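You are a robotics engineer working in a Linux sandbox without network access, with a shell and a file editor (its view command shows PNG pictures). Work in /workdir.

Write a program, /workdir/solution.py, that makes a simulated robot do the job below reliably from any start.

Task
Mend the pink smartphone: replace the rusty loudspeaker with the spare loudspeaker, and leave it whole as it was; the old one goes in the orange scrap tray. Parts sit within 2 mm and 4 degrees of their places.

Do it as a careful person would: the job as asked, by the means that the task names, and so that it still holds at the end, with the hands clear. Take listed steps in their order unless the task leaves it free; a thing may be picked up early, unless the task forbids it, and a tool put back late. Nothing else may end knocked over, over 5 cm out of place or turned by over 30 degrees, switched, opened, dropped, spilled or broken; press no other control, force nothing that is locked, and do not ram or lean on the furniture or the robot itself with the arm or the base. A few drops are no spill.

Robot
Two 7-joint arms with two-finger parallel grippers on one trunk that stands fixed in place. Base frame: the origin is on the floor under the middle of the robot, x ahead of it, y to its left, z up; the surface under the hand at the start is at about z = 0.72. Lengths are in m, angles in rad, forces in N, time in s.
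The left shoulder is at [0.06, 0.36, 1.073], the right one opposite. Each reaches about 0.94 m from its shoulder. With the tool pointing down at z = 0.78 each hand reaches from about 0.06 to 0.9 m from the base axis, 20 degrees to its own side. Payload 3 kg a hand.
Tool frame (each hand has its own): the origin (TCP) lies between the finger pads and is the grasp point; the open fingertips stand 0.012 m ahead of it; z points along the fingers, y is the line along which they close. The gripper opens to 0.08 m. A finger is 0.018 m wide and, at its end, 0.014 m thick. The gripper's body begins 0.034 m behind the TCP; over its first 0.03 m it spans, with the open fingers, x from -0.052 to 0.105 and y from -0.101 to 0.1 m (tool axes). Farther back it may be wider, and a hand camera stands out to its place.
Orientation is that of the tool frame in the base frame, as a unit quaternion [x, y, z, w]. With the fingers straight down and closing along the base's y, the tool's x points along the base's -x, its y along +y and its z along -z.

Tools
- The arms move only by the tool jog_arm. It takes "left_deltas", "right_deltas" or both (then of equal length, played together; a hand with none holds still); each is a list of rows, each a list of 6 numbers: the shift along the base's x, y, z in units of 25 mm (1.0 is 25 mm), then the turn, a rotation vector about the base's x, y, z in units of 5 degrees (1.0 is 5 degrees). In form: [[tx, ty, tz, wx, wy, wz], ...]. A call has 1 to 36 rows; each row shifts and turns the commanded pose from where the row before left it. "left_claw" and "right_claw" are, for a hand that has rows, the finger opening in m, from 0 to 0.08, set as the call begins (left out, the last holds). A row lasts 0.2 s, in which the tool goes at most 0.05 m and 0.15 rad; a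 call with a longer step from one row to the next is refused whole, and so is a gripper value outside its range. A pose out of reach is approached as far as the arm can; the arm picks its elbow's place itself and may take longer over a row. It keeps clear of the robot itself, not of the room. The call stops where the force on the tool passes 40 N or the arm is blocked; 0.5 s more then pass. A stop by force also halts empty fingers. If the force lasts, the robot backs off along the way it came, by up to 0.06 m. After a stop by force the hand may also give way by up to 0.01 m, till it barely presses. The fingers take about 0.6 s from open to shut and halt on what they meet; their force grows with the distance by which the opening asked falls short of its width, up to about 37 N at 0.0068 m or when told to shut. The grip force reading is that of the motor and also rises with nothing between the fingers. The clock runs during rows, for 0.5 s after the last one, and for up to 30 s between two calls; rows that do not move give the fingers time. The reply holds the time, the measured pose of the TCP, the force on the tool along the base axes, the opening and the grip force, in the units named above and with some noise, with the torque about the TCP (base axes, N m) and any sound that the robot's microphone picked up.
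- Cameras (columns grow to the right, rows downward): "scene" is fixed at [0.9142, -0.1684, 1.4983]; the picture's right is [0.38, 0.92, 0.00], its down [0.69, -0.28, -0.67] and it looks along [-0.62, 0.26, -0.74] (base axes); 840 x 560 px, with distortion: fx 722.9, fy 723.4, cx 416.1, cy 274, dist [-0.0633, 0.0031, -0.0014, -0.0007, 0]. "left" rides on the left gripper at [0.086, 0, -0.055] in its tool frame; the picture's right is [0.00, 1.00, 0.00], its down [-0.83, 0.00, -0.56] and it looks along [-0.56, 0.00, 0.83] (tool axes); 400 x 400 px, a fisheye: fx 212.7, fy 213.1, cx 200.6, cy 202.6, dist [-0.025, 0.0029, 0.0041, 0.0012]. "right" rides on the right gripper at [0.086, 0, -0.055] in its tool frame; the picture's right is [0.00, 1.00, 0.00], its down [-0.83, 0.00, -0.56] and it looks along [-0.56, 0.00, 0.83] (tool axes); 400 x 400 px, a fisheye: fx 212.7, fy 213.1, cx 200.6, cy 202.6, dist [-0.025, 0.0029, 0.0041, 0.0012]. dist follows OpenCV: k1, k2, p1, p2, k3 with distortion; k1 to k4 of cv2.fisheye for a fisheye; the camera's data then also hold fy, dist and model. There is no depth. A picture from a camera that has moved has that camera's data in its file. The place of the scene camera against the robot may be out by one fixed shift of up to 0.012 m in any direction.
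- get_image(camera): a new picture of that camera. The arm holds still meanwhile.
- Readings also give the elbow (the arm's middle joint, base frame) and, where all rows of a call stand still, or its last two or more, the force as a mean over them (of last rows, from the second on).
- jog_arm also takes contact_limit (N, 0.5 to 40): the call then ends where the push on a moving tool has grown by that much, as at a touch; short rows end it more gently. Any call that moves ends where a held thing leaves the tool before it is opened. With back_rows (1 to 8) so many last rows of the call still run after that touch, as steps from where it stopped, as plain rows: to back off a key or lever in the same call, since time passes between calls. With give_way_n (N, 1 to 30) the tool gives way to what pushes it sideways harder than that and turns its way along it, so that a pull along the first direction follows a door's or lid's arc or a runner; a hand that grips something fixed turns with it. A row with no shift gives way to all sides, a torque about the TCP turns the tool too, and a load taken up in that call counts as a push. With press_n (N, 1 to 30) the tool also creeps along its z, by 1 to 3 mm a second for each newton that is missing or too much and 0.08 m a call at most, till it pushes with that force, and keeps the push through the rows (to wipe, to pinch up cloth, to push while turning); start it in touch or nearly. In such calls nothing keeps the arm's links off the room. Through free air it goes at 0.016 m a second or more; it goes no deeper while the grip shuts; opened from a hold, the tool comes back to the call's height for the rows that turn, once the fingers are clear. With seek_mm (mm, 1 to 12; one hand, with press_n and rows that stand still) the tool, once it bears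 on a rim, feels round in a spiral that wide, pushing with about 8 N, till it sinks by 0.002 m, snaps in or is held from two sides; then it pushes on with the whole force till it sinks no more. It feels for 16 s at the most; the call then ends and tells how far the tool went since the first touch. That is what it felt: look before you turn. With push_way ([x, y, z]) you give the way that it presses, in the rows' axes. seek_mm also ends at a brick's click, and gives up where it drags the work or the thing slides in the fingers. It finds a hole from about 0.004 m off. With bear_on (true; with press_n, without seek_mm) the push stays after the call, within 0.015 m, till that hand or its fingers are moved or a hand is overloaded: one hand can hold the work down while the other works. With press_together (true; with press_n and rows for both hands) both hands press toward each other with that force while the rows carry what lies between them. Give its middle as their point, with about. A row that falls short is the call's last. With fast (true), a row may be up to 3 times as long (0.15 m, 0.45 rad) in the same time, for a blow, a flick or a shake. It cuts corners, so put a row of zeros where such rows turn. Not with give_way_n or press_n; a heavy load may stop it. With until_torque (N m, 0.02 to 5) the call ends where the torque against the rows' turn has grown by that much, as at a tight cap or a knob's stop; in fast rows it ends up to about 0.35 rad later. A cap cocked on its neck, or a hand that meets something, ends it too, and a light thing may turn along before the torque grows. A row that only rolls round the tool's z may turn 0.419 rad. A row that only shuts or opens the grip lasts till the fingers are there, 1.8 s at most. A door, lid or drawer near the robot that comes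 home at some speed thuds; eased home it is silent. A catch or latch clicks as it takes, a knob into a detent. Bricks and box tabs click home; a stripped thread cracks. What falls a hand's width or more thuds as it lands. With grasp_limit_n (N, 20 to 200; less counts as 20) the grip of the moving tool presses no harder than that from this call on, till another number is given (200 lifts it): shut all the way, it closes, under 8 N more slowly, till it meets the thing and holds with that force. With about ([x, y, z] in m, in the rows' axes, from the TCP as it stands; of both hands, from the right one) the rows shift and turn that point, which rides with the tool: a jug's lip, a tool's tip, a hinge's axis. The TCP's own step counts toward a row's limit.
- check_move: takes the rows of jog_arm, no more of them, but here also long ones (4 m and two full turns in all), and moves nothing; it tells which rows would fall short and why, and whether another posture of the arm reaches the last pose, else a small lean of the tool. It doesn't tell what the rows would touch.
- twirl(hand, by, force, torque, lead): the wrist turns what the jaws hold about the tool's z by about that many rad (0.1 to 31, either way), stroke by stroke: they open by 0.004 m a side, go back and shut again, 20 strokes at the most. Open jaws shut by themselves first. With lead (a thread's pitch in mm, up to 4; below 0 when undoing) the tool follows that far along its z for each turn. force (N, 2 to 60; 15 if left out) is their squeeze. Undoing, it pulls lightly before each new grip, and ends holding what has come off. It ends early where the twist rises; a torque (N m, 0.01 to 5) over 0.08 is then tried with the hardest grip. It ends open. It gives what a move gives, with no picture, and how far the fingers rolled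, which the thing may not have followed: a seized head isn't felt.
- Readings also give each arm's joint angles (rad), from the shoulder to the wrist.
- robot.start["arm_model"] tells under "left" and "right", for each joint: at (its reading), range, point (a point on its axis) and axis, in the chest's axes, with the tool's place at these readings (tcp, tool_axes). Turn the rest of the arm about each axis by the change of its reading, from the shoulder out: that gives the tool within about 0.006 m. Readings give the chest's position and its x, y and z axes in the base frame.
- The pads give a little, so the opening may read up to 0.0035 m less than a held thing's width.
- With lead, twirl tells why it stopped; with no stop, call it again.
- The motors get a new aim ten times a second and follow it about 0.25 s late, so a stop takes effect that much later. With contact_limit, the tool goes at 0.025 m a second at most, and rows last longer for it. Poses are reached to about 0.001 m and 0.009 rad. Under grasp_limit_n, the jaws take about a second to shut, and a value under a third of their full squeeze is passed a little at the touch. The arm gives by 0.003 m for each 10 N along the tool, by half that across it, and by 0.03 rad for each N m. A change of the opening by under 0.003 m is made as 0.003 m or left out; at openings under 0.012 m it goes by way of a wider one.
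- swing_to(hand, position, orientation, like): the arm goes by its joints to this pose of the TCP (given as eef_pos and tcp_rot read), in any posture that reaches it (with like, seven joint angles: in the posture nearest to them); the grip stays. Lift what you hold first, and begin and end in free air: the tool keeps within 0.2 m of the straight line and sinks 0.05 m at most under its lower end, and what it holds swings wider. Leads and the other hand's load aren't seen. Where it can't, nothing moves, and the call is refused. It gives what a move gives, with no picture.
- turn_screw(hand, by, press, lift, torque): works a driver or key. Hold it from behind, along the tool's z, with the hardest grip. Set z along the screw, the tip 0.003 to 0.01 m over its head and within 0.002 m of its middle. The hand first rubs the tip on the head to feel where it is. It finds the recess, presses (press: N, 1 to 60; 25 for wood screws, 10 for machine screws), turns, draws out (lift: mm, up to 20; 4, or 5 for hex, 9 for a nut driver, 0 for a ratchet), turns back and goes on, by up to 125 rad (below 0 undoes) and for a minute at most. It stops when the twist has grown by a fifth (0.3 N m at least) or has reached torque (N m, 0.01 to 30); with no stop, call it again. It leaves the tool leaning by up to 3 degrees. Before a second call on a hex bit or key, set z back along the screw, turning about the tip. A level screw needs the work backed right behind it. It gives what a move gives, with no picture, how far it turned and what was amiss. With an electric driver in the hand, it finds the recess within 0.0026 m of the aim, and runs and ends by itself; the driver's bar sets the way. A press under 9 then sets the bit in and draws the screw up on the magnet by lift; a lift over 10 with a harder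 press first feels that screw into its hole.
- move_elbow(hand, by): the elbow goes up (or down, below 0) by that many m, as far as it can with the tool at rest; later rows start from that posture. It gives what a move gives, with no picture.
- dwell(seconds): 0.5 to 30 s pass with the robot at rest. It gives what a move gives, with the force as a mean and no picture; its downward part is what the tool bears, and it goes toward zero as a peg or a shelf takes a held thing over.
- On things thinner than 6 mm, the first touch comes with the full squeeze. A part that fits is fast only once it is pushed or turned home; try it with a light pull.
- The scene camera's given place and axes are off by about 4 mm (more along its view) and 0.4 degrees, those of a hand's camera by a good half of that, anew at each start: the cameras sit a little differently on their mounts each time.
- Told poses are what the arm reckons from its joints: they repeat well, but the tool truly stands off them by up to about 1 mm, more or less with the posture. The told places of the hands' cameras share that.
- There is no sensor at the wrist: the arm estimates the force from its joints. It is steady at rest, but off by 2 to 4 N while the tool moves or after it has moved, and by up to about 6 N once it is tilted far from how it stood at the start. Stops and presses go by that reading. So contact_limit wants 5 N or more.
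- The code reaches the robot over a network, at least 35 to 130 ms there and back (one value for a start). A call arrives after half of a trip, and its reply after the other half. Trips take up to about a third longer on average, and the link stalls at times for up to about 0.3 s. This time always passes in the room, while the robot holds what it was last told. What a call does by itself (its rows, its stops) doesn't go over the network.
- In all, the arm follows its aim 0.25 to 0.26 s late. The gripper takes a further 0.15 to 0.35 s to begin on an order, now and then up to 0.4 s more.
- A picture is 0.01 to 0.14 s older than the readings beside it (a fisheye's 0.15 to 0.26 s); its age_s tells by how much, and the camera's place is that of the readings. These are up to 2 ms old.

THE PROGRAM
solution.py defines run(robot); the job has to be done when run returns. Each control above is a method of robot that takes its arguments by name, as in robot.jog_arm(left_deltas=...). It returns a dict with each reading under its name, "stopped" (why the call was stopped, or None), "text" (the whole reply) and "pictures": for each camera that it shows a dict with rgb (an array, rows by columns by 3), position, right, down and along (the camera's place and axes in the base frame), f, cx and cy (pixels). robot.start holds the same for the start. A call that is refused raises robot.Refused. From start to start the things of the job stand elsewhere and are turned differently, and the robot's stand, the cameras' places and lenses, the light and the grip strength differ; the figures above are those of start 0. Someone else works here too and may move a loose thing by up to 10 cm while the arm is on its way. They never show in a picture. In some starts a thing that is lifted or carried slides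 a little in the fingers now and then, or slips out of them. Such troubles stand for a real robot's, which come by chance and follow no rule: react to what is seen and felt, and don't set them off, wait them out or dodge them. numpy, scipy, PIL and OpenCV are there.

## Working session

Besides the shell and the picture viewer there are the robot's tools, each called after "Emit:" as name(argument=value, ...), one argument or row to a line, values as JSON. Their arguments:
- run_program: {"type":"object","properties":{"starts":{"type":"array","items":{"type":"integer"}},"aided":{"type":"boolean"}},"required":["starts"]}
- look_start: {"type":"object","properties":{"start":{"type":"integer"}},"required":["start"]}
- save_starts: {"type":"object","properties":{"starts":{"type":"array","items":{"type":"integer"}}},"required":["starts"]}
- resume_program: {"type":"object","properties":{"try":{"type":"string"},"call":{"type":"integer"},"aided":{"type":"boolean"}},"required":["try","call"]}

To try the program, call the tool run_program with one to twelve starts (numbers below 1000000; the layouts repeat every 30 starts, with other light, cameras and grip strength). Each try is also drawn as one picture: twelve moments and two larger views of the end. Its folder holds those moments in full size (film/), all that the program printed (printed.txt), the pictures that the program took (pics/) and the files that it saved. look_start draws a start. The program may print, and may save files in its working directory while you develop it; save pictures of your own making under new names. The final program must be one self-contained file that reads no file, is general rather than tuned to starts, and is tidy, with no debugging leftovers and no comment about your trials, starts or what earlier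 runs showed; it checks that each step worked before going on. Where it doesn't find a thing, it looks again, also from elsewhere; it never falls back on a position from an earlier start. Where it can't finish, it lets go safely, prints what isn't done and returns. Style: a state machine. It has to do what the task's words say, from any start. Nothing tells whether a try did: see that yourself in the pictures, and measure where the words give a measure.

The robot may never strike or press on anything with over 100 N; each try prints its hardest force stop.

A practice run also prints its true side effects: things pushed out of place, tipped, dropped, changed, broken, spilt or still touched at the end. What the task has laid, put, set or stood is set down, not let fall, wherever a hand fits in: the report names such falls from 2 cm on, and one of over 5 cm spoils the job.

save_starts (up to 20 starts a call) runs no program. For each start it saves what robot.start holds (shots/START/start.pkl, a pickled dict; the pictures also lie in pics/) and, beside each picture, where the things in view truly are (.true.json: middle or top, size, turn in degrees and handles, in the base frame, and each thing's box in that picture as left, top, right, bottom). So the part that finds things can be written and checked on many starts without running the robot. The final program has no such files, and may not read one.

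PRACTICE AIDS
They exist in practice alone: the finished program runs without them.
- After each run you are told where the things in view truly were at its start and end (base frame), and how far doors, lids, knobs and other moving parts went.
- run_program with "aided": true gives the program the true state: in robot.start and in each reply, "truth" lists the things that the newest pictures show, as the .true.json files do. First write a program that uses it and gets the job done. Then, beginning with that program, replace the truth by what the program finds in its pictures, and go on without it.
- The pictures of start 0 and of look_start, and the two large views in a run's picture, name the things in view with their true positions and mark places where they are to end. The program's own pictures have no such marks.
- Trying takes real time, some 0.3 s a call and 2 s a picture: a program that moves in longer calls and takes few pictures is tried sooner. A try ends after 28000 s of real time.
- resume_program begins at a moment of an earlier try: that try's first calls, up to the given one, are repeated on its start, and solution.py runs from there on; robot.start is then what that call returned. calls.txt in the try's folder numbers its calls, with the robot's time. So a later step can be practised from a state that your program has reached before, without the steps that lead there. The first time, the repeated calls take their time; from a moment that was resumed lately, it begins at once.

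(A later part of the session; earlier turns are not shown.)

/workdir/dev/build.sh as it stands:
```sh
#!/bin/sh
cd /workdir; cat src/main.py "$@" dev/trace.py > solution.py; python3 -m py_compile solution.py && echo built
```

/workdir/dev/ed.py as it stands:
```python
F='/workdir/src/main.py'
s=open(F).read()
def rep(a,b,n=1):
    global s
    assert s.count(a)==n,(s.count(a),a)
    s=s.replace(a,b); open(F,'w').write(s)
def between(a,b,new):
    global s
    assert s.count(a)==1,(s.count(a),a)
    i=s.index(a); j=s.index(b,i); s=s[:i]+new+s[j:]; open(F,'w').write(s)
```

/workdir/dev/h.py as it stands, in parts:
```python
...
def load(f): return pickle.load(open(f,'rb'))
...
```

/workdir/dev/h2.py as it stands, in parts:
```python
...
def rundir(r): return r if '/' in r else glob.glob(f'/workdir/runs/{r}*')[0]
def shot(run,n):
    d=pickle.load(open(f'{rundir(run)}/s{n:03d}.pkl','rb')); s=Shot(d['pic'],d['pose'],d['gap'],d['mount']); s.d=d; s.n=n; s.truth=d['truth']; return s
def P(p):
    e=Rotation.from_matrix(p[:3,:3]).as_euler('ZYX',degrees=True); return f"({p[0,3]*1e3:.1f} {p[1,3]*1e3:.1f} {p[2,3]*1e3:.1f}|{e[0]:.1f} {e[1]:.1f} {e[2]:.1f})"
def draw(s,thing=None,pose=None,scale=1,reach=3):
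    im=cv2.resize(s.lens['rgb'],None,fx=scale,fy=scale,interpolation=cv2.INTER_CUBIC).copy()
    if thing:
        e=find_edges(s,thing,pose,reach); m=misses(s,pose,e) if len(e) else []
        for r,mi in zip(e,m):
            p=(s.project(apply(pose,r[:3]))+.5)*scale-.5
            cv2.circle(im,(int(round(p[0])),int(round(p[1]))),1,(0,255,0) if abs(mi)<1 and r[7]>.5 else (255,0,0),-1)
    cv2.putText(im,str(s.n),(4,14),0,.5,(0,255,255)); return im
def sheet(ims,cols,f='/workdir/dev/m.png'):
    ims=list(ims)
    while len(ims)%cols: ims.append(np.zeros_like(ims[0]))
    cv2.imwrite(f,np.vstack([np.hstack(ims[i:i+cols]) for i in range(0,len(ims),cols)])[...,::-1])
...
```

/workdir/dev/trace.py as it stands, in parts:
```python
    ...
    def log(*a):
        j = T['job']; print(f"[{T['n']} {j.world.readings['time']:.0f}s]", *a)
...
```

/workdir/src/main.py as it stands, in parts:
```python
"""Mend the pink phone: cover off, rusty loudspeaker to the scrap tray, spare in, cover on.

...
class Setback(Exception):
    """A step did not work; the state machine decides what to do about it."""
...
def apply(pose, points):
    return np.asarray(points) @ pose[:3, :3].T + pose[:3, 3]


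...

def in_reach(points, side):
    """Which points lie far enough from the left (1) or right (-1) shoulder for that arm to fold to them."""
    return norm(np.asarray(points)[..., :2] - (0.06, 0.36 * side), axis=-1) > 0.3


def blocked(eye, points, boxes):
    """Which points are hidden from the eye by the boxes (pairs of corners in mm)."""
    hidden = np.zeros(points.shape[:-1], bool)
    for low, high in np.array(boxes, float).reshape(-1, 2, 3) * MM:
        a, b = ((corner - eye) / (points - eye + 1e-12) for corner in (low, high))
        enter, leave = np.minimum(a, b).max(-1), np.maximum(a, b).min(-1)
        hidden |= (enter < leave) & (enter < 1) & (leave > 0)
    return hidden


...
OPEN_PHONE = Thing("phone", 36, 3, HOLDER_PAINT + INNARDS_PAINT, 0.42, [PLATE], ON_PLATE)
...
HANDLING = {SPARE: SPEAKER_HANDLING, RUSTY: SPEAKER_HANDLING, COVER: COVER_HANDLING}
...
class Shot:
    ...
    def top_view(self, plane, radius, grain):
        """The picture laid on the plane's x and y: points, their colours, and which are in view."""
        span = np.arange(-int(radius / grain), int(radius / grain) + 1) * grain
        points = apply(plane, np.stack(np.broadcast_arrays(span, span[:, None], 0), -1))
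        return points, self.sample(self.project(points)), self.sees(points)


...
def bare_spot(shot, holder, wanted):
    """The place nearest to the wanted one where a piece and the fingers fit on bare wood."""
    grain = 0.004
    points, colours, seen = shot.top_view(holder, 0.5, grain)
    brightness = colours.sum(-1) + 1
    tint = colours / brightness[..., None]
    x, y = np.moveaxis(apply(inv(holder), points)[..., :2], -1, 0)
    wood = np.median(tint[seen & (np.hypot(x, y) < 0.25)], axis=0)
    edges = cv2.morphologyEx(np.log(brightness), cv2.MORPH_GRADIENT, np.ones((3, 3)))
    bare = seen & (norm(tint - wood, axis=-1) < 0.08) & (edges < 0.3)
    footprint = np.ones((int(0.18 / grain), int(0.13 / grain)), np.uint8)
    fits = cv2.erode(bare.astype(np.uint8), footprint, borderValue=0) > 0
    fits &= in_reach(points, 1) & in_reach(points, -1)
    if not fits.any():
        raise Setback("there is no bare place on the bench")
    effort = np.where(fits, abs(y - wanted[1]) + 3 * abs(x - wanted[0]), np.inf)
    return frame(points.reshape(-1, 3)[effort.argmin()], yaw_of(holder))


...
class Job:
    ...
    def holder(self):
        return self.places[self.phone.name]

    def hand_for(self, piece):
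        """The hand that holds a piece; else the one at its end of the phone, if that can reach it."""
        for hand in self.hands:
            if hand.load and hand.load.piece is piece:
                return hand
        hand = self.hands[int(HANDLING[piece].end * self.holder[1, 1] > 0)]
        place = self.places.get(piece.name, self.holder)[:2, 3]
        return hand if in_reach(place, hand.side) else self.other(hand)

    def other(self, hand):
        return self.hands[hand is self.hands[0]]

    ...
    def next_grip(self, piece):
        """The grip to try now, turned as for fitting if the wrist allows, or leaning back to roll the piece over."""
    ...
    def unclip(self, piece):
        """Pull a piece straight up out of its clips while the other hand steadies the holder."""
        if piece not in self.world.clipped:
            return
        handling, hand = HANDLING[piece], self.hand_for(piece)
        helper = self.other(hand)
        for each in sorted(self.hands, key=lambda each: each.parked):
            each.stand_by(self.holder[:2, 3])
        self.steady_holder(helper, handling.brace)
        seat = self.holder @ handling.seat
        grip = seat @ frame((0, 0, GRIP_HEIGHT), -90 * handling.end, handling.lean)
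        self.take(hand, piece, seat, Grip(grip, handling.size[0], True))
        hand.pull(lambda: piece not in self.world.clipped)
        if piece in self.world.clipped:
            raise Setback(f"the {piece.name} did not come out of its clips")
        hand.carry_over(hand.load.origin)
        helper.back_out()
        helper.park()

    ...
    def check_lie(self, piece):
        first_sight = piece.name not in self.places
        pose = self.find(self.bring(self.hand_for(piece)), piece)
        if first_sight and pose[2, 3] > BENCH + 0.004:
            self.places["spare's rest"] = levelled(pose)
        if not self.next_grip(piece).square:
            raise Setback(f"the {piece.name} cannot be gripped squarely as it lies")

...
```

```bash
cd /workdir/dev; cat > x_v.py <<'E'
from h2 import *
a=shot('034_start22',195); 
import glob
b=None
for f in sorted(glob.glob(rundir('032_start1')+'/s*.pkl')):
    d=pickle.load(open(f,'rb'))
    if d['state']=='line up the spare': b=shot('032_start1',int(f[-7:-4])); break
sheet([draw(a,OPEN_PHONE,a.d['places']['phone'],1.5),draw(b,OPEN_PHONE,b.d['places']['phone'],1.5)],2)
E
python3 x_v.py
```

```text
(no output)
```

View /workdir/dev/m.png

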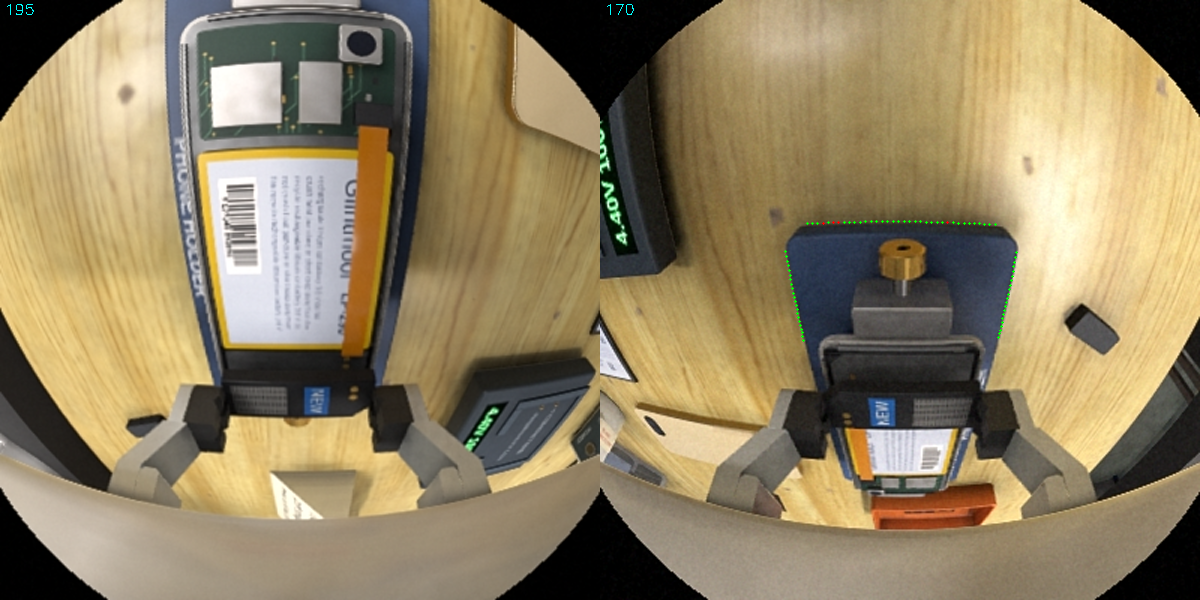

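```bash
cd /workdir; sed -n '/\[234 329s\]/,$p' runs/034_start24/log.txt | grep -v " align \| lower " | sed 's/loudspeaker//' | cut -c1-230 | awk 'NR>1' | grep -n "" | sed -n '1,200p' | grep -v "fit phone\| 012345 " | head -70; cat dev/x_reach.py
```

```text
2:line up the spare: the phone is no longer where it was
3:[239 338s] == measure for the spare cpu 18
5:[245 344s] == look at the spare cpu 19
7:[250 350s]   fit spare  [248, 250] 0125 (288.6 -286.5 719.3|5.8 0.0 0.0) d (0.0 0.0 0.0|0.1 0.0 0.0) q=1.00 truth [0.288, -0.287, 0.723] 6.0 t0 
8:[250 350s] == fetch the spare cpu 20
9:[250 350s]   take spare  (288.6 -286.5 720.0|5.8 0.0 0.0) grip (288.6 -286.5 734.5|-84.2 0.0 0.0) 0.05 True  truth [0.288, -0.287, 0.723] 6.0 t0
10:[252 352s]   fit spare  [252] 015 (288.3 -286.3 720.0|5.6 0.0 0.0) d (-0.3 0.3 0.0|-0.2 0.0 0.0) q=1.00 truth [0.288, -0.287, 0.723] 6.0 t0 
11:[256 361s] == bring the spare cpu 20
12:[258 365s] == line up the spare cpu 20
14:line up the spare: the phone is no longer where it was
15:[263 375s] == measure for the spare cpu 20
17:[269 381s] == look at the spare cpu 20
19:[274 388s]   fit spare  [272, 274] 0125 (290.1 -287.3 718.3|5.1 0.0 0.0) d (-0.1 0.3 0.1|-0.2 0.0 0.0) q=0.71 truth [0.288, -0.287, 0.723] 6.0 t0 
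20:[274 388s] == fetch the spare cpu 22
21:[274 388s]   take spare  (290.1 -287.3 720.0|5.1 0.0 0.0) grip (290.1 -287.3 734.5|-84.9 0.0 0.0) 0.05 True  truth [0.288, -0.287, 0.723] 6.0 t0
22:[276 390s]   fit spare  [276] 015 (288.6 -286.4 720.0|5.2 0.0 0.0) d (-1.3 1.1 0.0|0.1 0.0 0.0) q=1.00 truth [0.288, -0.287, 0.723] 6.0 t0 
23:[280 399s] == bring the spare cpu 22
24:[282 403s] == line up the spare cpu 22
26:line up the spare: the phone is no longer where it was
27:[287 413s] == measure for the spare cpu 22
29:[293 419s] == look at the spare cpu 22
31:[298 424s]   fit spare  [296, 298] 0125 (289.3 -286.4 719.3|5.2 0.0 0.0) d (-0.0 0.0 -0.0|-0.0 0.0 0.0) q=1.00 truth [0.289, -0.287, 0.723] 6.0 t0 
32:[298 424s] == fetch the spare cpu 23
33:[298 424s]   take spare  (289.3 -286.4 720.0|5.2 0.0 0.0) grip (289.3 -286.4 734.5|-84.8 0.0 0.0) 0.05 True  truth [0.289, -0.287, 0.723] 6.0 t0
34:[300 427s]   fit spare  [300] 015 (289.0 -286.0 720.0|5.1 0.0 0.0) d (-0.3 0.4 0.0|-0.1 0.0 0.0) q=1.00 truth [0.289, -0.287, 0.723] 6.0 t0 
35:[306 437s] == bring the spare cpu 23
36:[308 441s] == line up the spare cpu 23
38:line up the spare: the phone is no longer where it was
39:[310 443s]    ! jog_arm ['left_deltas'] ['stopped in row 7 (left hand): the held thing left the tool; the commanded pose is now the measured one']
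40:letting go: the spare  slipped out of the fingers
41:[311 444s] == measure for the spare cpu 23
43:[319 457s] == look at the spare cpu 24
44:looking for the spare : the right hand did not get to its place
45:look at the spare: the right hand did not get to its place
46:[325 462s] == find room to right the spare cpu 24
47:[330 469s]   spot (-128.0 -24.0 0.0|-0.0 0.0 0.0)
48:[330 469s] == pick up the spare cpu 24
49:looking for the spare : the right hand did not get to its place
50:pick up the spare: the right hand did not get to its place
51:[336 476s] == press the spare cpu 24
52:looking for the spare : the right hand did not get to its place
53:press the spare: the right hand did not get to its place
54:[341 480s] == measure for the spare cpu 24
56:[348 488s] == look at the spare cpu 24
57:looking for the spare : the right hand did not get to its place
58:look at the spare: the right hand did not get to its place
59:[354 493s] == find room to right the spare cpu 24
60:[359 500s]   spot (-128.0 -24.0 0.0|0.0 0.0 0.0)
61:[359 500s] == pick up the spare cpu 24
62:looking for the spare : the right hand did not get to its place
63:pick up the spare: the right hand did not get to its place
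64:[365 507s] == press the spare cpu 24
65:looking for the spare : the right hand did not get to its place
66:press the spare: the right hand did not get to its place
67:[370 511s] == measure for the spare cpu 24
69:[377 519s] == look at the spare cpu 25
70:looking for the spare : the right hand did not get to its place
71:look at the spare: the right hand did not get to its place
72:[383 524s] == find room to right the spare cpu 25
73:[388 530s]   spot (-128.0 -28.0 0.0|0.0 0.0 0.0)
74:[388 530s] == pick up the spare cpu 25
75:looking for the spare : the right hand did not get to its place
76:pick up the spare: the right hand did not get to its place
77:[394 538s] == press the spare cpu 25
78:looking for the spare : the right hand did not get to its place
79:press the spare: the right hand did not get to its place
80:[399 541s] == measure for the spare cpu 25
82:[406 549s] == look at the spare cpu 25
83:looking for the spare : the right hand did not get to its place
84:look at the spare: the right hand did not get to its place


def run(robot):
    job = Job(robot); hand = job.hands[0]
    job.hands[1].park()
    for y in (-0.23, -0.12):
      for x in (0.27, 0.305, 0.34):
        hand.swing(0.40, -0.32)
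        res = []
        place = (x, y)
        views = [frame((x, y + 0.07, BENCH + 0.08), 90), frame((x, y, BENCH + 0.08), 90), frame((x, y, BENCH + 0.15), 0, 10)]
        v = [frame((*place[:2], BENCH + 0.11), hand.easy_yaw * turn) for turn in (-0.8, 0, 1)]
        views += v + [v[-1] @ frame((0.09, 0, -0.02)), frame((x, y, BENCH + 0.09), 90, -35), frame((x, y, BENCH + 0.09), 90, 52)]
        for view in views:
            try:
                hand.travel(view); res.append('ok')
            except Setback:
                d = inv(view) @ hand.pose
                res.append(f"FAIL {norm(d[:3,3])*1e3:.0f}mm {np.round(angles_of(d))} {np.round(hand.read('joint angles'),1)} " + ' '.join(l[:90] for l in job.world.readings['text'].split('\n') if not l.startswith(('left','right','chest','time','stops so'))))
        print(x, y, res)
```

```bash
cd /workdir; sed -n '306,342p' runs/034_start24/calls.txt | cut -c1-260; cd dev; python3 - <<'E'
from h2 import *
import glob
for f in sorted(glob.glob(rundir('034_start24')+'/s*.pkl')):
    n=int(f[-7:-4])
    if 305<n<345:
        d=pickle.load(open(f,'rb')); print(n,d['state'],P(d['pose']),P(d['places']['spare loudspeaker']), d['truth']['spare loudspeaker']['centre'])
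E
```

```text
306 437.2 s jog_arm
307 438.3 s jog_arm
308 441.3 s jog_arm
309 441.3 s get_image
310 443.1 s jog_arm
311 443.9 s jog_arm
312 445.4 s jog_arm
313 450.2 s jog_arm
314 451.5 s swing_to
315 453.7 s jog_arm
316 455.6 s jog_arm
317 455.7 s get_image
318 457.1 s jog_arm
319 457.1 s get_image
320 458.1 s jog_arm
321 459.7 s jog_arm
322 459.8 s get_image
323 460.5 s jog_arm
324 461.3 s jog_arm
325 462.0 s jog_arm
326 462.8 s jog_arm
327 464.7 s swing_to
328 465.4 s jog_arm
329 469.0 s jog_arm
330 469.0 s get_image
331 472.3 s jog_arm
332 474.0 s jog_arm
333 474.1 s get_image
334 474.8 s jog_arm
335 475.6 s jog_arm
336 476.4 s jog_arm
337 477.5 s jog_arm
338 477.6 s get_image
339 478.3 s jog_arm
340 479.1 s jog_arm
341 479.8 s jog_arm
342 480.6 s jog_arm
309 line up the spare (399.7 -129.3 782.3|-90.0 0.1 0.1) (399.7 -129.5 766.7|-0.0 -0.1 0.1) [0.4, -0.13, 0.769]
317 measure for the spare (400.3 -9.6 815.7|89.8 -0.1 0.1) (329.8 -228.4 765.8|3.0 0.1 0.2) [0.339, -0.21, 0.723]
319 measure for the spare (400.5 -80.2 816.5|89.8 -0.2 0.1) (329.8 -228.4 765.8|3.0 0.1 0.2) [0.339, -0.21, 0.723]
322 look at the spare (325.7 -158.3 831.4|93.2 -0.1 -0.1) (329.8 -228.4 765.8|3.0 0.1 0.2) [0.339, -0.21, 0.723]
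330 find room to right the spare (400.4 -222.2 989.8|-0.3 10.0 -0.0) (329.8 -228.4 765.8|3.0 0.1 0.2) [0.339, -0.21, 0.723]
333 pick up the spare (325.8 -158.9 831.2|92.7 -0.2 0.3) (329.8 -228.4 765.8|3.0 0.1 0.2) [0.339, -0.21, 0.723]
338 press the spare (326.1 -158.7 831.3|92.8 0.1 -0.2) (329.8 -228.4 765.8|3.0 0.1 0.2) [0.339, -0.21, 0.723]
```

```bash
cd /workdir; python3 - <<'E'
import pickle,glob,numpy as np
d=pickle.load(open(sorted(glob.glob('shots/*/start.pkl'))[0],'rb'))
m=d['arm_model']['right']
import pprint; pprint.pprint(m,width=170)
E
grep -h "FAIL\|'ok'" runs/*/log.txt runs/*/printed.txt | sort -u | cut -c1-600 | head -20
```

```text
{'at': [0.06877, -0.09163, 0.05236, 2.31954, 0.00663, 0.91438, 0.11781],
 'axis': [[0.0, 0.0, 1.0],
          [-0.0687, 0.9976, 0.0],
          [-0.0914, -0.0063, 0.9958],
          [-0.1206, 0.9927, -0.0048],
          [0.7863, 0.0926, -0.6108],
          [-0.1166, 0.9932, 0.0005],
          [-0.0008, 0.0004, -1.0]],
 'point': [[0.06, -0.36, 0.0],
           [0.06, -0.36, 0.0],
           [0.0311, -0.362, 0.3147],
           [0.1127, -0.352, 0.3222],
           [0.4646, -0.3101, 0.153],
           [0.4646, -0.3101, 0.153],
           [0.5519, -0.2998, 0.0459]],
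 'range': [[-2.86234, 2.86234], [-1.72788, 1.72788], [-2.86234, 2.86234], [0.10472, 3.03687], [-2.86234, 2.86234], [-0.57596, 3.12414], [-3.64774, 2.07694]],
 'slides': [False, False, False, False, False, False, False],
 'tcp': [0.5518, -0.2997, -0.0541],
 'tool_axes': [[-1.0, 0.001, 0.0008], [0.001, 1.0, 0.0004], [-0.0008, 0.0004, -1.0]]}
0.27 -0.12 ['ok', 'ok', 'ok', 'ok', 'ok', 'ok', 'ok', 'ok', 'FAIL 2mm [  0. -41.  -0.] [ 1.5  0.5 -0.7  2.3 -2.7 -0.6  2.1] ']
0.27 -0.23 ['FAIL 9mm [-0. -0.  0.] [-0.9  0.   1.6  3.  -0.4  0.1 -0.6] ', 'FAIL 67mm [-0. -0.  0.] [-1.   0.1  1.6  3.  -0.5  0.1 -0.5] ', 'FAIL 12mm [16. -2. -2.] [-1.7  0.7  2.   3.  -0.9  0.8  0.8] ', 'FAIL 41mm [89.  8.  0.] [-1.7  0.7  2.   3.  -0.9  0.8  0.8] ', 'FAIL 41mm [17.  8.  0.] [-1.7  0.7  2.   3.  -0.9  0.8  0.8] ', 'FAIL 41mm [-73.   8.   0.] [-1.7  0.7  2.   3.  -0.9  0.8  0.8] ', 'ok', 'ok', 'FAIL 4mm [ -0. -46.   0.] [ 2.9 -0.5 -2.   2.8  2.  -0.6 -2.8] ']
0.305 -0.12 ['ok', 'ok', 'ok', 'ok', 'ok', 'ok', 'ok', 'ok', 'ok']
0.305 -0.23 ['ok', 'ok', 'ok', 'ok', 'ok', 'ok', 'ok', 'ok', 'ok']
0.34 -0.12 ['ok', 'ok', 'ok', 'ok', 'ok', 'ok', 'ok', 'ok', 'ok']
0.34 -0.23 ['ok', 'ok', 'ok', 'ok', 'ok', 'ok', 'ok', 'ok', 'ok']
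```

```bash
cd /workdir; cat dev/w10.py; ls shots | tr '\n' ' '; python3 - <<'E'
import json,glob,numpy as np,os
rows={}
for d in glob.glob('shots/*'):
    n=int(os.path.basename(d))
    T={}
    for f in glob.glob(d+'/pics/*.true.json'):
        j=json.load(open(f)); 
        for t in (j if isinstance(j,list) else j.get('things',[])):
            if 'centre' in t: T[t['name']]=t
    if 'pink back cover' in T and 'spare loudspeaker' in T:
        rows[n%30]=(T['pink back cover']['centre'],T['spare loudspeaker']['centre'],T.get('orange scrap tray',{}).get('centre'))
for k in sorted(rows):
    c,s,t=rows[k]; print(k,c[:2],s[:2],round(np.hypot(s[0]-.06,s[1]+.36),3),t and t[:2])
E
```

```text
from h2 import *
import re
for log in sorted(glob.glob('/workdir/runs/02[345]*/log.txt')):
    run=os.path.dirname(log); seen=set()
    for m in re.finditer(r'\[(\d+) \d+s\]   spot (.*)',open(log).read()):
        s=shot(run,int(m[1])); st=s.d['state']; holder=s.d['places']['phone']
        if st in seen: continue
        seen.add(st)
        piece=SPARE if 'spare' in st else COVER
        try: p=P(inv(holder)@bare_spot(s,holder,HANDLING[piece].aside))
        except Setback as e: p=e
        if str(p)[:12]!=m[2][:12] : print(run[-11:],st,P(holder),m[2],'->',p)
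0 1 10 11 12 13 14 15 16 17 18 19 2 3 30 31 32 33 34 35 36 37 38 39 4 40 41 42 43 44 45 46 47 48 49 5 6 7 8 9 0 [0.5, -0.03] [0.415, -0.225] 0.38 [0.47, 0.15]
1 [0.45, -0.03] [0.336, -0.112] 0.371 None
2 [0.5, -0.08] [0.516, -0.254] 0.468 [0.47, 0.1]
3 [0.4, -0.08] [0.421, -0.235] 0.382 None
4 [0.5, -0.03] [0.367, -0.067] 0.424 [0.47, 0.15]
5 [0.4, 0.02] [0.446, -0.127] 0.451 None
6 [0.4, 0.07] [0.349, -0.099] 0.389 [0.37, 0.25]
7 [0.5, 0.02] [0.411, -0.165] 0.402 [0.47, 0.2]
8 [0.45, 0.07] [0.314, -0.034] 0.413 [0.42, 0.25]
9 [0.55, -0.03] [0.459, -0.216] 0.424 [0.52, 0.15]
10 [0.55, -0.08] [0.601, -0.23] 0.556 [0.52, 0.1]
11 [0.45, -0.03] [0.541, -0.079] 0.557 [0.42, 0.15]
12 [0.55, -0.08] [0.467, -0.274] 0.416 [0.52, 0.1]
13 [0.55, -0.13] [0.475, -0.28] 0.423 [0.52, 0.05]
14 [0.45, -0.03] [0.579, -0.071] 0.594 [0.42, 0.15]
15 [0.55, -0.08] [0.451, -0.123] 0.457 [0.52, 0.1]
16 [0.5, 0.02] [0.44, -0.121] 0.449 [0.47, 0.2]
17 [0.4, 0.02] [0.311, -0.042] 0.405 None
18 [0.4, 0.02] [0.302, -0.023] 0.415 [0.37, 0.2]
19 [0.45, -0.03] [0.479, -0.176] 0.458 [0.42, 0.15]
```

```bash
cd /workdir/dev; python3 - <<'E'
from ed import *
between('def in_reach(points, side):','def blocked(', '''def in_reach(points, side, margin=0.0):
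    """Which points lie far enough from the left (1) or right (-1) shoulder for that arm to fold to them."""
    return norm(np.asarray(points)[..., :2] - (0.06, 0.36 * side), axis=-1) > 0.32 + margin


''')
rep('fits &= in_reach(points, 1) & in_reach(points, -1)','fits &= in_reach(points, 1, 0.012) & in_reach(points, -1, 0.012)')
between('    def hand_for(self, piece):','    def other(self, hand):','''    def fitter(self, piece):
        """The hand on the side of the phone's end from which a piece is worked."""
        return self.hands[int(HANDLING[piece].end * self.holder[1, 1] > 0)]

    def hand_for(self, piece):
        """The hand that holds a piece; else its fitter, or the other if the piece is out of that one's reach."""
        for hand in self.hands:
            if hand.load and hand.load.piece is piece:
                return hand
        hand, place = self.fitter(piece), self.places.get(piece.name, self.holder)[:2, 3]
        return hand if in_reach(place, hand.side) else self.other(hand)

''')
rep('handling, hand = HANDLING[piece], self.hand_for(piece)','handling, hand = HANDLING[piece], self.fitter(piece)')
rep('''        if not self.next_grip(piece).square:
''','''        if self.hand_for(piece) is not self.fitter(piece):
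            raise Setback(f"the {piece.name} lies too near the shoulder of the arm that fits it")
        if not self.next_grip(piece).square:
''')
E
./build.sh; awk 'length>120' ../src/main.py
```

```text
built
```

Emit:
run_program(
  starts=[22,24,26,21,29],
  aided=true,
)

```text
start 22: the program ran to its end; ended at 320 s after 226 calls; force stops 1, the hardest at 40 N; side effects: none; picture: runs/035_start22/film.png
truly, at the start (base frame, m): spare loudspeaker middle [0.294, -0.225, 0.731], turned -68.0 degrees; pink back cover middle [0.4, -0.08, 0.758], turned -90.0 degrees; orange scrap tray top [0.37, 0.1, 0.724], turned -90.0 degrees; alcohol pump dish middle [0.7, -0.015, 0.805], slid to -0.0 (shut 0.0, open 0.004); black circuit board middle [0.55, 0.135, 0.721], turned 82.0 degrees; charge key middle [0.516, -0.275, 0.742], slid to -0.0 (shut 0.0, open 0.002); wipes box middle [0.748, 0.145, 0.761], turned 133.0 degrees; repair ticket middle [0.412, -0.345, 0.748], turned -90.0 degrees; gold glass back middle [0.555, 0.0, 0.728], turned -180.0 degrees; gold phone middle [0.555, 0.0, 0.723], turned -180.0 degrees; alcohol dispenser middle [0.7, -0.015, 0.759], turned -90.0 degrees; battery charger plug middle [0.56, -0.458, 0.805], turned -180.0 degrees; battery charger middle [0.555, -0.23, 0.732], turned -90.0 degrees; black port tester middle [0.748, 0.145, 0.736], turned 136.0 degrees; stickers box middle [0.777, 0.108, 0.754], turned 135.0 degrees; screen cleaner spray trigger middle [0.841, -0.025, 0.9], turned to -0.0 degrees (shut 0.0, open 20.0)
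truly, at the end (base frame, m): spare loudspeaker middle [0.278, -0.144, 0.723], turned -84.0 degrees; pink back cover middle [0.4, 0.241, 0.724], turned -90.0 degrees; rusty loudspeaker middle [0.371, 0.101, 0.727], turned -90.0 degrees; orange scrap tray top [0.37, 0.1, 0.724], turned -90.0 degrees; battery charger plug middle [0.56, -0.458, 0.805], turned -180.0 degrees; microfibre cloth middle [0.546, 0.573, 0.723], its own corners [[0.614, 0.506, 0.723], [0.61, 0.636, 0.725], [0.481, 0.637, 0.723], [0.485, 0.508, 0.723]], 100% lying open; repair ticket middle [0.412, -0.345, 0.748], turned -90.0 degrees; teal phone middle [0.565, 0.41, 0.724], turned 86.0 degrees; battery charger cord middle [0.572, -0.386, 0.732]; charge key middle [0.516, -0.275, 0.742], slid to -0.0 (shut 0.0, open 0.002); red phone middle [0.565, 0.3, 0.724], turned 98.0 degrees; new phone battery pull tab middle [0.682, 0.591, 0.722], turned to -9.0 degrees (shut -9.0, open 180.0); new phone battery middle [0.681, 0.63, 0.722], turned -180.0 degrees; battery charger middle [0.555, -0.23, 0.732], turned -90.0 degrees; white back cover middle [0.735, 0.485, 0.722], turned 94.0 degrees; phone hot plate plug middle [0.79, -0.458, 0.805], turned -180.0 degrees
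truly, parts that move: alcohol pump dish slides from 0 (shut) to 4 (open) mm: -0 at the start, -0 to -0 on the way, -0 at the end; charge key slides from 0 (shut) to 2 (open) mm: -0 at the start, -0 to -0 on the way, -0 at the end; screen cleaner spray trigger turns from 0 (shut) to 20 (open) degrees: -0 at the start, -0 to -0 on the way, -0 at the end; new phone battery pull tab turns from -9 (shut) to 180 (open) degrees: -9 at the start, -9 to -9 on the way, -9 at the end; heat dial turns from 0 (shut) to 270 (open) degrees: 0 at the start, 0 to 0 on the way, 0 at the end; flat phone battery lead turns from -10 (shut) to 170 (open) degrees: -0.1 at the start, -0.1 to -0.1 on the way, -0.1 at the end; hot plate power key slides from 0 (shut) to 2 (open) mm: -0 at the start, -0 to -0 on the way, -0 at the end
find room to right the spare: there is no bare place on the bench
find room to right the spare: there is no bare place on the bench
find room to right the spare: there is no bare place on the bench
Not done: fit the spare, close the mended phone

start 24: the program ran to its end; ended at 598 s after 415 calls; force stops 0; side effects: none; picture: runs/035_start24/film.png
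truly, at the start (base frame, m): spare loudspeaker middle [0.287, -0.265, 0.731], turned -85.0 degrees; pink back cover middle [0.4, -0.08, 0.758], turned -90.0 degrees; orange scrap tray top [0.37, 0.1, 0.724], turned -90.0 degrees; alcohol pump dish middle [0.7, -0.015, 0.805], slid to -0.0 (shut 0.0, open 0.004); screen cleaner spray trigger middle [0.841, -0.025, 0.9], turned to -0.0 degrees (shut 0.0, open 20.0); alcohol dispenser middle [0.7, -0.015, 0.759], turned -90.0 degrees; repair ticket middle [0.412, -0.345, 0.748], turned -90.0 degrees; screen cleaner spray middle [0.81, -0.025, 0.832], turned -180.0 degrees; battery charger plug middle [0.56, -0.458, 0.805], turned -180.0 degrees; gold glass back middle [0.555, 0.0, 0.728], turned -180.0 degrees; wipes box middle [0.748, 0.145, 0.761], turned 133.0 degrees; gold phone middle [0.555, 0.0, 0.723], turned -180.0 degrees; stickers box middle [0.777, 0.108, 0.754], turned 135.0 degrees; charge key middle [0.516, -0.275, 0.742], slid to -0.0 (shut 0.0, open 0.002); black circuit board middle [0.55, 0.135, 0.721], turned 82.0 degrees; black port tester middle [0.748, 0.145, 0.736], turned 136.0 degrees
truly, at the end (base frame, m): pink back cover middle [0.4, -0.08, 0.758], turned -90.0 degrees; rusty loudspeaker middle [0.37, 0.102, 0.727], turned -90.0 degrees; orange scrap tray top [0.37, 0.1, 0.724], turned -90.0 degrees; battery charger plug middle [0.56, -0.458, 0.805], turned -180.0 degrees; repair ticket middle [0.412, -0.345, 0.748], turned -90.0 degrees; teal phone middle [0.565, 0.41, 0.724], turned 86.0 degrees; battery charger cord middle [0.572, -0.386, 0.732]; charge key middle [0.516, -0.275, 0.742], slid to -0.0 (shut 0.0, open 0.002); red phone middle [0.565, 0.3, 0.724], turned 98.0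 degrees; battery charger middle [0.555, -0.23, 0.732], turned -90.0 degrees; loudspeaker rest middle [0.287, -0.265, 0.724], turned -85.0 degrees; phone hot plate plug middle [0.79, -0.458, 0.805], turned -180.0 degrees; hot plate power key middle [0.705, -0.283, 0.753], slid to -0.0 (shut 0.0, open 0.002); steel screw dish middle [0.735, 0.345, 0.728], turned 90.0 degrees; heat dial middle [0.698, -0.225, 0.75], turned to 0.0 degrees (shut 0.0, open 270.0); phone hot plate cord middle [0.792, -0.389, 0.732]
truly, parts that move: alcohol pump dish slides from 0 (shut) to 4 (open) mm: -0 at the start, -0 to -0 on the way, -0 at the end; screen cleaner spray trigger turns from 0 (shut) to 20 (open) degrees: -0 at the start, -0 to -0 on the way, -0 at the end; charge key slides from 0 (shut) to 2 (open) mm: -0 at the start, -0 to -0 on the way, -0 at the end; new phone battery pull tab turns from -9 (shut) to 180 (open) degrees: -9 at the start, -9 to -9 on the way, -9 at the end; hot plate power key slides from 0 (shut) to 2 (open) mm: -0 at the start, -0 to -0 on the way, -0 at the end; heat dial turns from 0 (shut) to 270 (open) degrees: 0 at the start, 0 to 0 on the way, 0 at the end; flat phone battery lead turns from -10 (shut) to 170 (open) degrees: -0.1 at the start, -0.1 to -0.1 on the way, -0.1 at the end; charger spring pin slides from 0 (shut) to 1 (open) mm: -0 at the start, -0 to -0 on the way, -0 at the end
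bring the cover: the back cover slipped out of the fingers
press the cover: the back cover does not lie on its seat
look at the cover: the back cover cannot be gripped squarely as it lies
Done: the spare is in, the cover is on and the rusty loudspeaker lies in the tray.

start 26: the program ran to its end; ended at 418 s after 276 calls; force stops 0; side effects: none; picture: runs/035_start26/film.png
truly, at the start (base frame, m): spare loudspeaker middle [0.329, -0.281, 0.731], turned -110.0 degrees; pink back cover middle [0.4, -0.08, 0.758], turned -90.0 degrees; orange scrap tray top [0.37, 0.1, 0.724], turned -90.0 degrees; battery charger plug middle [0.56, -0.458, 0.805], turned -180.0 degrees; repair ticket middle [0.412, -0.345, 0.748], turned -90.0 degrees; charge key middle [0.516, -0.275, 0.742], slid to -0.0 (shut 0.0, open 0.002); battery charger middle [0.555, -0.23, 0.732], turned -90.0 degrees; battery charger cord middle [0.572, -0.386, 0.732]; loudspeaker rest middle [0.329, -0.281, 0.724], turned -110.0 degrees; alcohol pump dish middle [0.7, -0.015, 0.805], slid to -0.0 (shut 0.0, open 0.004); black circuit board middle [0.55, 0.135, 0.721], turned 82.0 degrees; gold glass back middle [0.555, 0.0, 0.728], turned -180.0 degrees; gold phone middle [0.555, 0.0, 0.723], turned -180.0 degrees; phone holder middle [0.4, -0.08, 0.74], turned -90.0 degrees; heat dial middle [0.698, -0.225, 0.75], turned to 0.0 degrees (shut 0.0, open 270.0); orange scrap tray middle [0.37, 0.1, 0.732], turned -90.0 degrees
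truly, at the end (base frame, m): pink back cover middle [0.4, -0.08, 0.758], turned -90.0 degrees; rusty loudspeaker middle [0.371, 0.101, 0.727], turned -90.0 degrees; orange scrap tray top [0.37, 0.1, 0.724], turned -90.0 degrees; battery charger plug middle [0.56, -0.458, 0.805], turned -180.0 degrees; microfibre cloth middle [0.546, 0.573, 0.723], its own corners [[0.614, 0.506, 0.723], [0.61, 0.636, 0.725], [0.481, 0.637, 0.723], [0.485, 0.508, 0.723]], 100% lying open; repair ticket middle [0.412, -0.345, 0.748], turned -90.0 degrees; teal phone middle [0.565, 0.41, 0.724], turned 86.0 degrees; battery charger cord middle [0.572, -0.386, 0.732]; charge key middle [0.516, -0.275, 0.742], slid to -0.0 (shut 0.0, open 0.002); red phone middle [0.565, 0.3, 0.724], turned 98.0 degrees; loudspeaker rest middle [0.329, -0.281, 0.724], turned -110.0 degrees; battery charger middle [0.555, -0.23, 0.732], turned -90.0 degrees; white back cover middle [0.735, 0.485, 0.722], turned 94.0 degrees; phone hot plate plug middle [0.79, -0.458, 0.805], turned -180.0 degrees; hot plate power key middle [0.705, -0.283, 0.753], slid to -0.0 (shut 0.0, open 0.002); steel screw dish middle [0.735, 0.345, 0.728], turned 90.0 degrees
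truly, parts that move: charge key slides from 0 (shut) to 2 (open) mm: -0 at the start, -0 to -0 on the way, -0 at the end; alcohol pump dish slides from 0 (shut) to 4 (open) mm: -0 at the start, -0 to -0 on the way, -0 at the end; heat dial turns from 0 (shut) to 270 (open) degrees: 0 at the start, 0 to 0 on the way, 0 at the end; flat phone battery lead turns from -10 (shut) to 170 (open) degrees: -0.1 at the start, -0.1 to -0.1 on the way, -0.1 at the end; new phone battery pull tab turns from -9 (shut) to 180 (open) degrees: -9 at the start, -9 to -9 on the way, -9 at the end; hot plate power key slides from 0 (shut) to 2 (open) mm: -0 at the start, -0 to -0 on the way, -0 at the end; charger spring pin slides from 0 (shut) to 1 (open) mm: -0 at the start, -0 to -0 on the way, -0 at the end
look at the spare: the spare loudspeaker lies too near the shoulder of the arm that fits it
Done: the spare is in, the cover is on and the rusty loudspeaker lies in the tray.

start 21: the program ran to its end; ended at 434 s after 285 calls; force stops 0; side effects: none; picture: runs/035_start21/film.png
truly, at the start (base frame, m): spare loudspeaker middle [0.329, -0.281, 0.731], turned -88.0 degrees; pink back cover middle [0.4, -0.08, 0.758], turned -90.0 degrees; orange scrap tray top [0.37, 0.1, 0.724], turned -90.0 degrees; gold glass back middle [0.555, 0.0, 0.728], turned -180.0 degrees; gold phone middle [0.555, 0.0, 0.723], turned -180.0 degrees; black circuit board middle [0.55, 0.135, 0.721], turned 82.0 degrees; battery charger plug middle [0.56, -0.458, 0.805], turned -180.0 degrees; orange scrap tray middle [0.37, 0.1, 0.732], turned -90.0 degrees; alcohol pump dish middle [0.7, -0.015, 0.805], slid to -0.0 (shut 0.0, open 0.004); phone holder middle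 [0.4, -0.08, 0.74], turned -90.0 degrees; alcohol dispenser middle [0.7, -0.015, 0.759], turned -90.0 degrees; flat phone battery middle [0.63, -0.107, 0.722], turned 90.0 degrees; battery charger cord middle [0.572, -0.386, 0.732]; wipes box middle [0.748, 0.145, 0.761], turned 133.0 degrees; red phone middle [0.565, 0.3, 0.724], turned 98.0 degrees; repair ticket middle [0.412, -0.345, 0.748], turned -90.0 degrees
truly, at the end (base frame, m): pink back cover middle [0.4, -0.08, 0.758], turned -90.0 degrees; rusty loudspeaker middle [0.371, 0.102, 0.727], turned -90.0 degrees; orange scrap tray top [0.37, 0.1, 0.724], turned -90.0 degrees; battery charger plug middle [0.56, -0.458, 0.805], turned -180.0 degrees; microfibre cloth middle [0.546, 0.573, 0.723], its own corners [[0.615, 0.506, 0.723], [0.611, 0.636, 0.725], [0.481, 0.637, 0.723], [0.485, 0.508, 0.723]], 100% lying open; repair ticket middle [0.412, -0.345, 0.748], turned -90.0 degrees; teal phone middle [0.565, 0.41, 0.724], turned 86.0 degrees; battery charger cord middle [0.572, -0.386, 0.732]; charge key middle [0.516, -0.275, 0.742], slid to -0.0 (shut 0.0, open 0.002); red phone middle [0.565, 0.3, 0.724], turned 98.0 degrees; loudspeaker rest middle [0.329, -0.281, 0.724], turned -88.0 degrees; new phone battery pull tab middle [0.683, 0.59, 0.722], turned to -9.0 degrees (shut -9.0, open 180.0); new phone battery middle [0.682, 0.63, 0.722], turned -180.0 degrees; battery charger middle [0.555, -0.23, 0.732], turned -90.0 degrees; white back cover middle [0.735, 0.485, 0.722], turned 94.0 degrees; phone hot plate plug middle [0.79, -0.458, 0.805], turned -180.0 degrees
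truly, parts that move: alcohol pump dish slides from 0 (shut) to 4 (open) mm: -0 at the start, -0 to -0 on the way, -0 at the end; new phone battery pull tab turns from -9 (shut) to 180 (open) degrees: -9 at the start, -9 to -9 on the way, -9 at the end; charge key slides from 0 (shut) to 2 (open) mm: -0 at the start, -0 to -0 on the way, -0 at the end; flat phone battery lead turns from -10 (shut) to 170 (open) degrees: -0.1 at the start, -0.1 to -0.1 on the way, -0.1 at the end; heat dial turns from 0 (shut) to 270 (open) degrees: 0 at the start, 0 to 0 on the way, 0 at the end; hot plate power key slides from 0 (shut) to 2 (open) mm: -0 at the start, -0 to -0 on the way, -0 at the end; charger spring pin slides from 0 (shut) to 1 (open) mm: -0 at the start, -0 to -0 on the way, -0 at the end
look at the spare: the spare loudspeaker lies too near the shoulder of the arm that fits it
Done: the spare is in, the cover is on and the rusty loudspeaker lies in the tray.

start 29: the program ran to its end; ended at 472 s after 320 calls; force stops 0; side effects: none; picture: runs/035_start29/film.png
truly, at the start (base frame, m): spare loudspeaker middle [0.299, -0.198, 0.731], turned -128.0 degrees; pink back cover middle [0.4, -0.03, 0.758], turned -90.0 degrees; orange scrap tray top [0.37, 0.15, 0.724], turned -90.0 degrees; battery charger plug middle [0.56, -0.408, 0.805], turned -180.0 degrees; repair ticket middle [0.412, -0.295, 0.748], turned -90.0 degrees; charge key middle [0.516, -0.225, 0.742], slid to -0.0 (shut 0.0, open 0.002); battery charger cord middle [0.572, -0.336, 0.732]; battery charger middle [0.555, -0.18, 0.732], turned -90.0 degrees; black circuit board middle [0.55, 0.185, 0.721], turned 82.0 degrees; alcohol pump dish middle [0.7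, 0.035, 0.805], slid to -0.0 (shut 0.0, open 0.004); loudspeaker rest middle [0.299, -0.198, 0.724], turned -128.0 degrees; hot plate power key middle [0.705, -0.233, 0.753], slid to -0.0 (shut 0.0, open 0.002); gold glass back middle [0.555, 0.05, 0.728], turned -180.0 degrees; orange scrap tray middle [0.37, 0.15, 0.732], turned -90.0 degrees; gold phone middle [0.555, 0.05, 0.723], turned -180.0 degrees; heat dial middle [0.698, -0.175, 0.75], turned to 0.0 degrees (shut 0.0, open 270.0)
truly, at the end (base frame, m): pink back cover middle [0.4, -0.03, 0.758], turned -90.0 degrees; rusty loudspeaker middle [0.369, 0.15, 0.727], turned -90.0 degrees; orange scrap tray top [0.37, 0.15, 0.724], turned -90.0 degrees; battery charger plug middle [0.56, -0.408, 0.805], turned -180.0 degrees; teal phone middle [0.565, 0.46, 0.724], turned 86.0 degrees; microfibre cloth middle [0.546, 0.623, 0.723], its own corners [[0.615, 0.556, 0.723], [0.611, 0.686, 0.725], [0.481, 0.687, 0.723], [0.485, 0.558, 0.723]], 100% lying open; repair ticket middle [0.412, -0.295, 0.748], turned -90.0 degrees; red phone middle [0.565, 0.35, 0.724], turned 98.0 degrees; battery charger cord middle [0.572, -0.336, 0.732]; charge key middle [0.516, -0.225, 0.742], slid to -0.0 (shut 0.0, open 0.002); white back cover middle [0.735, 0.535, 0.722], turned 94.0 degrees; new phone battery middle [0.682, 0.68, 0.722], turned -180.0 degrees; phone hot plate plug middle [0.79, -0.408, 0.805], turned -180.0 degrees; steel screw dish middle [0.735, 0.395, 0.728], turned 90.0 degrees; battery charger middle [0.555, -0.18, 0.732], turned -90.0 degrees; loudspeaker rest middle [0.299, -0.198, 0.724], turned -128.0 degrees
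truly, parts that move: charge key slides from 0 (shut) to 2 (open) mm: -0 at the start, -0 to -0 on the way, -0 at the end; alcohol pump dish slides from 0 (shut) to 4 (open) mm: -0 at the start, -0 to -0 on the way, -0 at the end; hot plate power key slides from 0 (shut) to 2 (open) mm: -0 at the start, -0 to -0 on the way, -0 at the end; heat dial turns from 0 (shut) to 270 (open) degrees: 0 at the start, 0 to 0 on the way, 0 at the end; new phone battery pull tab turns from -9 (shut) to 180 (open) degrees: -9 at the start, -9 to -9 on the way, -9 at the end; flat phone battery lead turns from -10 (shut) to 170 (open) degrees: -0.1 at the start, -0.1 to -0.1 on the way, -0.1 at the end
bring the cover: the back cover slipped out of the fingers
press the cover: the back cover does not lie on its seat
bring the cover: the back cover slipped out of the fingers
Done: the spare is in, the cover is on and the rusty loudspeaker lies in the tray.
```

```bash
cd /workdir; sed -n '/== measure for the spare/,$p' runs/035_start22/log.txt | grep -v " align \| 012345 " | sed 's/loudspeaker//' | cut -c1-170 | head -50; grep -h "spot" runs/035_start2[1469]/log.txt
```

```text
[150 222s] == measure for the spare cpu 9
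[155 226s]   fit phone [153, 155] 015 (400.3 -79.7 720.0|-0.1 0.0 0.0) d (-0.2 5.9 0.0|-0.1 0.0 0.0) q=1.00 truth [0.4, 0.241, 0.724] 0.0 t0 
[155 226s] == look at the spare cpu 9
[166 248s]   fit spare  [164, 166] 0125 (294.5 -224.6 727.8|22.2 0.0 0.0) d (0.0 0.1 0.1|0.1 0.0 0.0) q=0.98 truth [0.294, -0.225, 0.731] 22.0 t0 
look at the spare: the spare  lies too near the shoulder of the arm that fits it
[166 248s] == find room to right the spare cpu 14
[169 254s]   spot (-128.0 -24.0 0.0|-0.0 0.0 0.0)
[169 254s] == pick up the spare cpu 14
[174 260s]   fit spare  [172, 174] 0125 (294.4 -224.5 728.1|22.2 0.0 0.0) d (0.0 -0.0 0.2|0.1 0.0 0.0) q=0.99 truth [0.294, -0.225, 0.731] 22.0 t0 
[174 260s]   take spare  (294.4 -224.5 728.1|22.2 0.0 0.0) grip (294.4 -224.5 742.6|-67.8 0.0 0.0) 0.05 True  truth [0.294, -0.225, 0.731] 22.0 t0
[176 263s]   fit spare  [176] 015 (294.6 -224.5 728.1|21.7 0.0 0.0) d (0.2 -0.1 0.0|-0.5 0.0 0.0) q=0.99 truth [0.294, -0.225, 0.731] 22.0 t0 
[181 271s]    left lower (293.9 -224.9 742.8|-68.4 0.1 0.3) err (0.1 -0.8 0.2|-0.1 0.1 0.3) F [1.3, 1.4, 1.8] gap 0.059 0.0001735956835398067 
[182 273s] == right the spare cpu 16
[184 276s]    ! jog_arm ['left_deltas'] ['stopped in row 6 (left hand): the held thing left the tool; the commanded pose is now the measured one']
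right the spare: the spare  slipped out of the fingers
[185 277s] == measure for the spare cpu 16
[191 283s]   fit phone [189, 191] 015 (400.3 -79.9 720.0|-0.0 0.0 0.0) d (0.1 -3.2 0.0|-0.0 0.0 0.0) q=0.99 truth [0.4, 0.241, 0.724] 0.0 t0 
[191 283s] == look at the spare cpu 16
[196 288s]   fit spare  [194, 196] 0125 (278.0 -143.9 719.3|5.8 0.0 0.0) d (-0.0 0.1 0.0|0.0 0.0 0.0) q=1.00 truth [0.278, -0.144, 0.723] 6.0 t0 
[201 293s]   fit spare  [199, 201] 0125 (277.9 -144.3 719.6|5.9 0.0 0.0) d (-0.0 0.0 -0.0|-0.1 0.0 0.0) q=0.98 truth [0.278, -0.144, 0.723] 6.0 t0 
look at the spare: the spare  lies too near the shoulder of the arm that fits it
[201 293s] == find room to right the spare cpu 19
find room to right the spare: there is no bare place on the bench
[204 299s] == find room to right the spare cpu 19
find room to right the spare: there is no bare place on the bench
[206 301s] == find room to right the spare cpu 19
find room to right the spare: there is no bare place on the bench
[208 302s] == find room to right the spare cpu 19
find room to right the spare: there is no bare place on the bench
[210 303s] == find room to right the spare cpu 19
find room to right the spare: there is no bare place on the bench
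[212 305s] == find room to right the spare cpu 19
find room to right the spare: there is no bare place on the bench
[214 306s] == find room to right the spare cpu 20
find room to right the spare: there is no bare place on the bench
[216 308s] == find room to right the spare cpu 20
find room to right the spare: there is no bare place on the bench
[218 309s] == find room to right the spare cpu 20
find room to right the spare: there is no bare place on the bench
[220 310s] == find room to right the spare cpu 20
find room to right the spare: there is no bare place on the bench
[222 312s] == find room to right the spare cpu 20
find room to right the spare: there is no bare place on the bench
Not done: fit the spare, close the mended phone
[42 73s]   spot (0.0 324.0 0.0|0.0 0.0 0.0)
[168 266s]   spot (-128.0 -24.0 0.0|-0.0 0.0 0.0)
[41 68s]   spot (0.0 320.0 0.0|-0.0 0.0 0.0)
[169 254s]   spot (-128.0 -24.0 0.0|-0.0 0.0 0.0)
[232 349s]   spot (-128.0 12.0 0.0|-0.0 0.0 0.0)
[349 509s]   spot (-108.0 40.0 0.0|-0.0 0.0 0.0)
[42 73s]   spot (0.0 320.0 0.0|0.0 0.0 0.0)
[166 260s]   spot (-128.0 -24.0 0.0|0.0 0.0 0.0)
[42 73s]   spot (0.0 324.0 0.0|0.0 0.0 0.0)
[166 258s]   spot (-132.0 -52.0 0.0|-0.0 0.0 0.0)
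```

```bash
cd /workdir/dev; cat > x_v.py <<'E'
from h2 import *
ims=[]
for n in (169,204):
    s=shot('035_start22',n); holder=s.d['places']['phone']
    points, colours, seen = s.top_view(holder, 0.5, 0.004)
    brightness = colours.sum(-1) + 1
    tint = colours / brightness[..., None]
    x, y = np.moveaxis(apply(inv(holder), points)[..., :2], -1, 0)
    wood = np.median(tint[seen & (np.hypot(x, y) < 0.25)], axis=0)
    edges = cv2.morphologyEx(np.log(brightness), cv2.MORPH_GRADIENT, np.ones((3, 3)))
    bare = seen & (norm(tint - wood, axis=-1) < 0.08) & (edges < 0.3)
    im=colours.copy(); im[~bare]*=0.55; im[~seen]=0
    im[~(in_reach(points,-1,.012)&in_reach(points,1,.012)),2]+=70
    ims.append(cv2.resize(np.clip(im,0,255).astype(np.uint8)[::-1],None,fx=2.4,fy=2.4,interpolation=cv2.INTER_NEAREST))
sheet(ims,2)
E
python3 x_v.py
```

```text
(no output)
```

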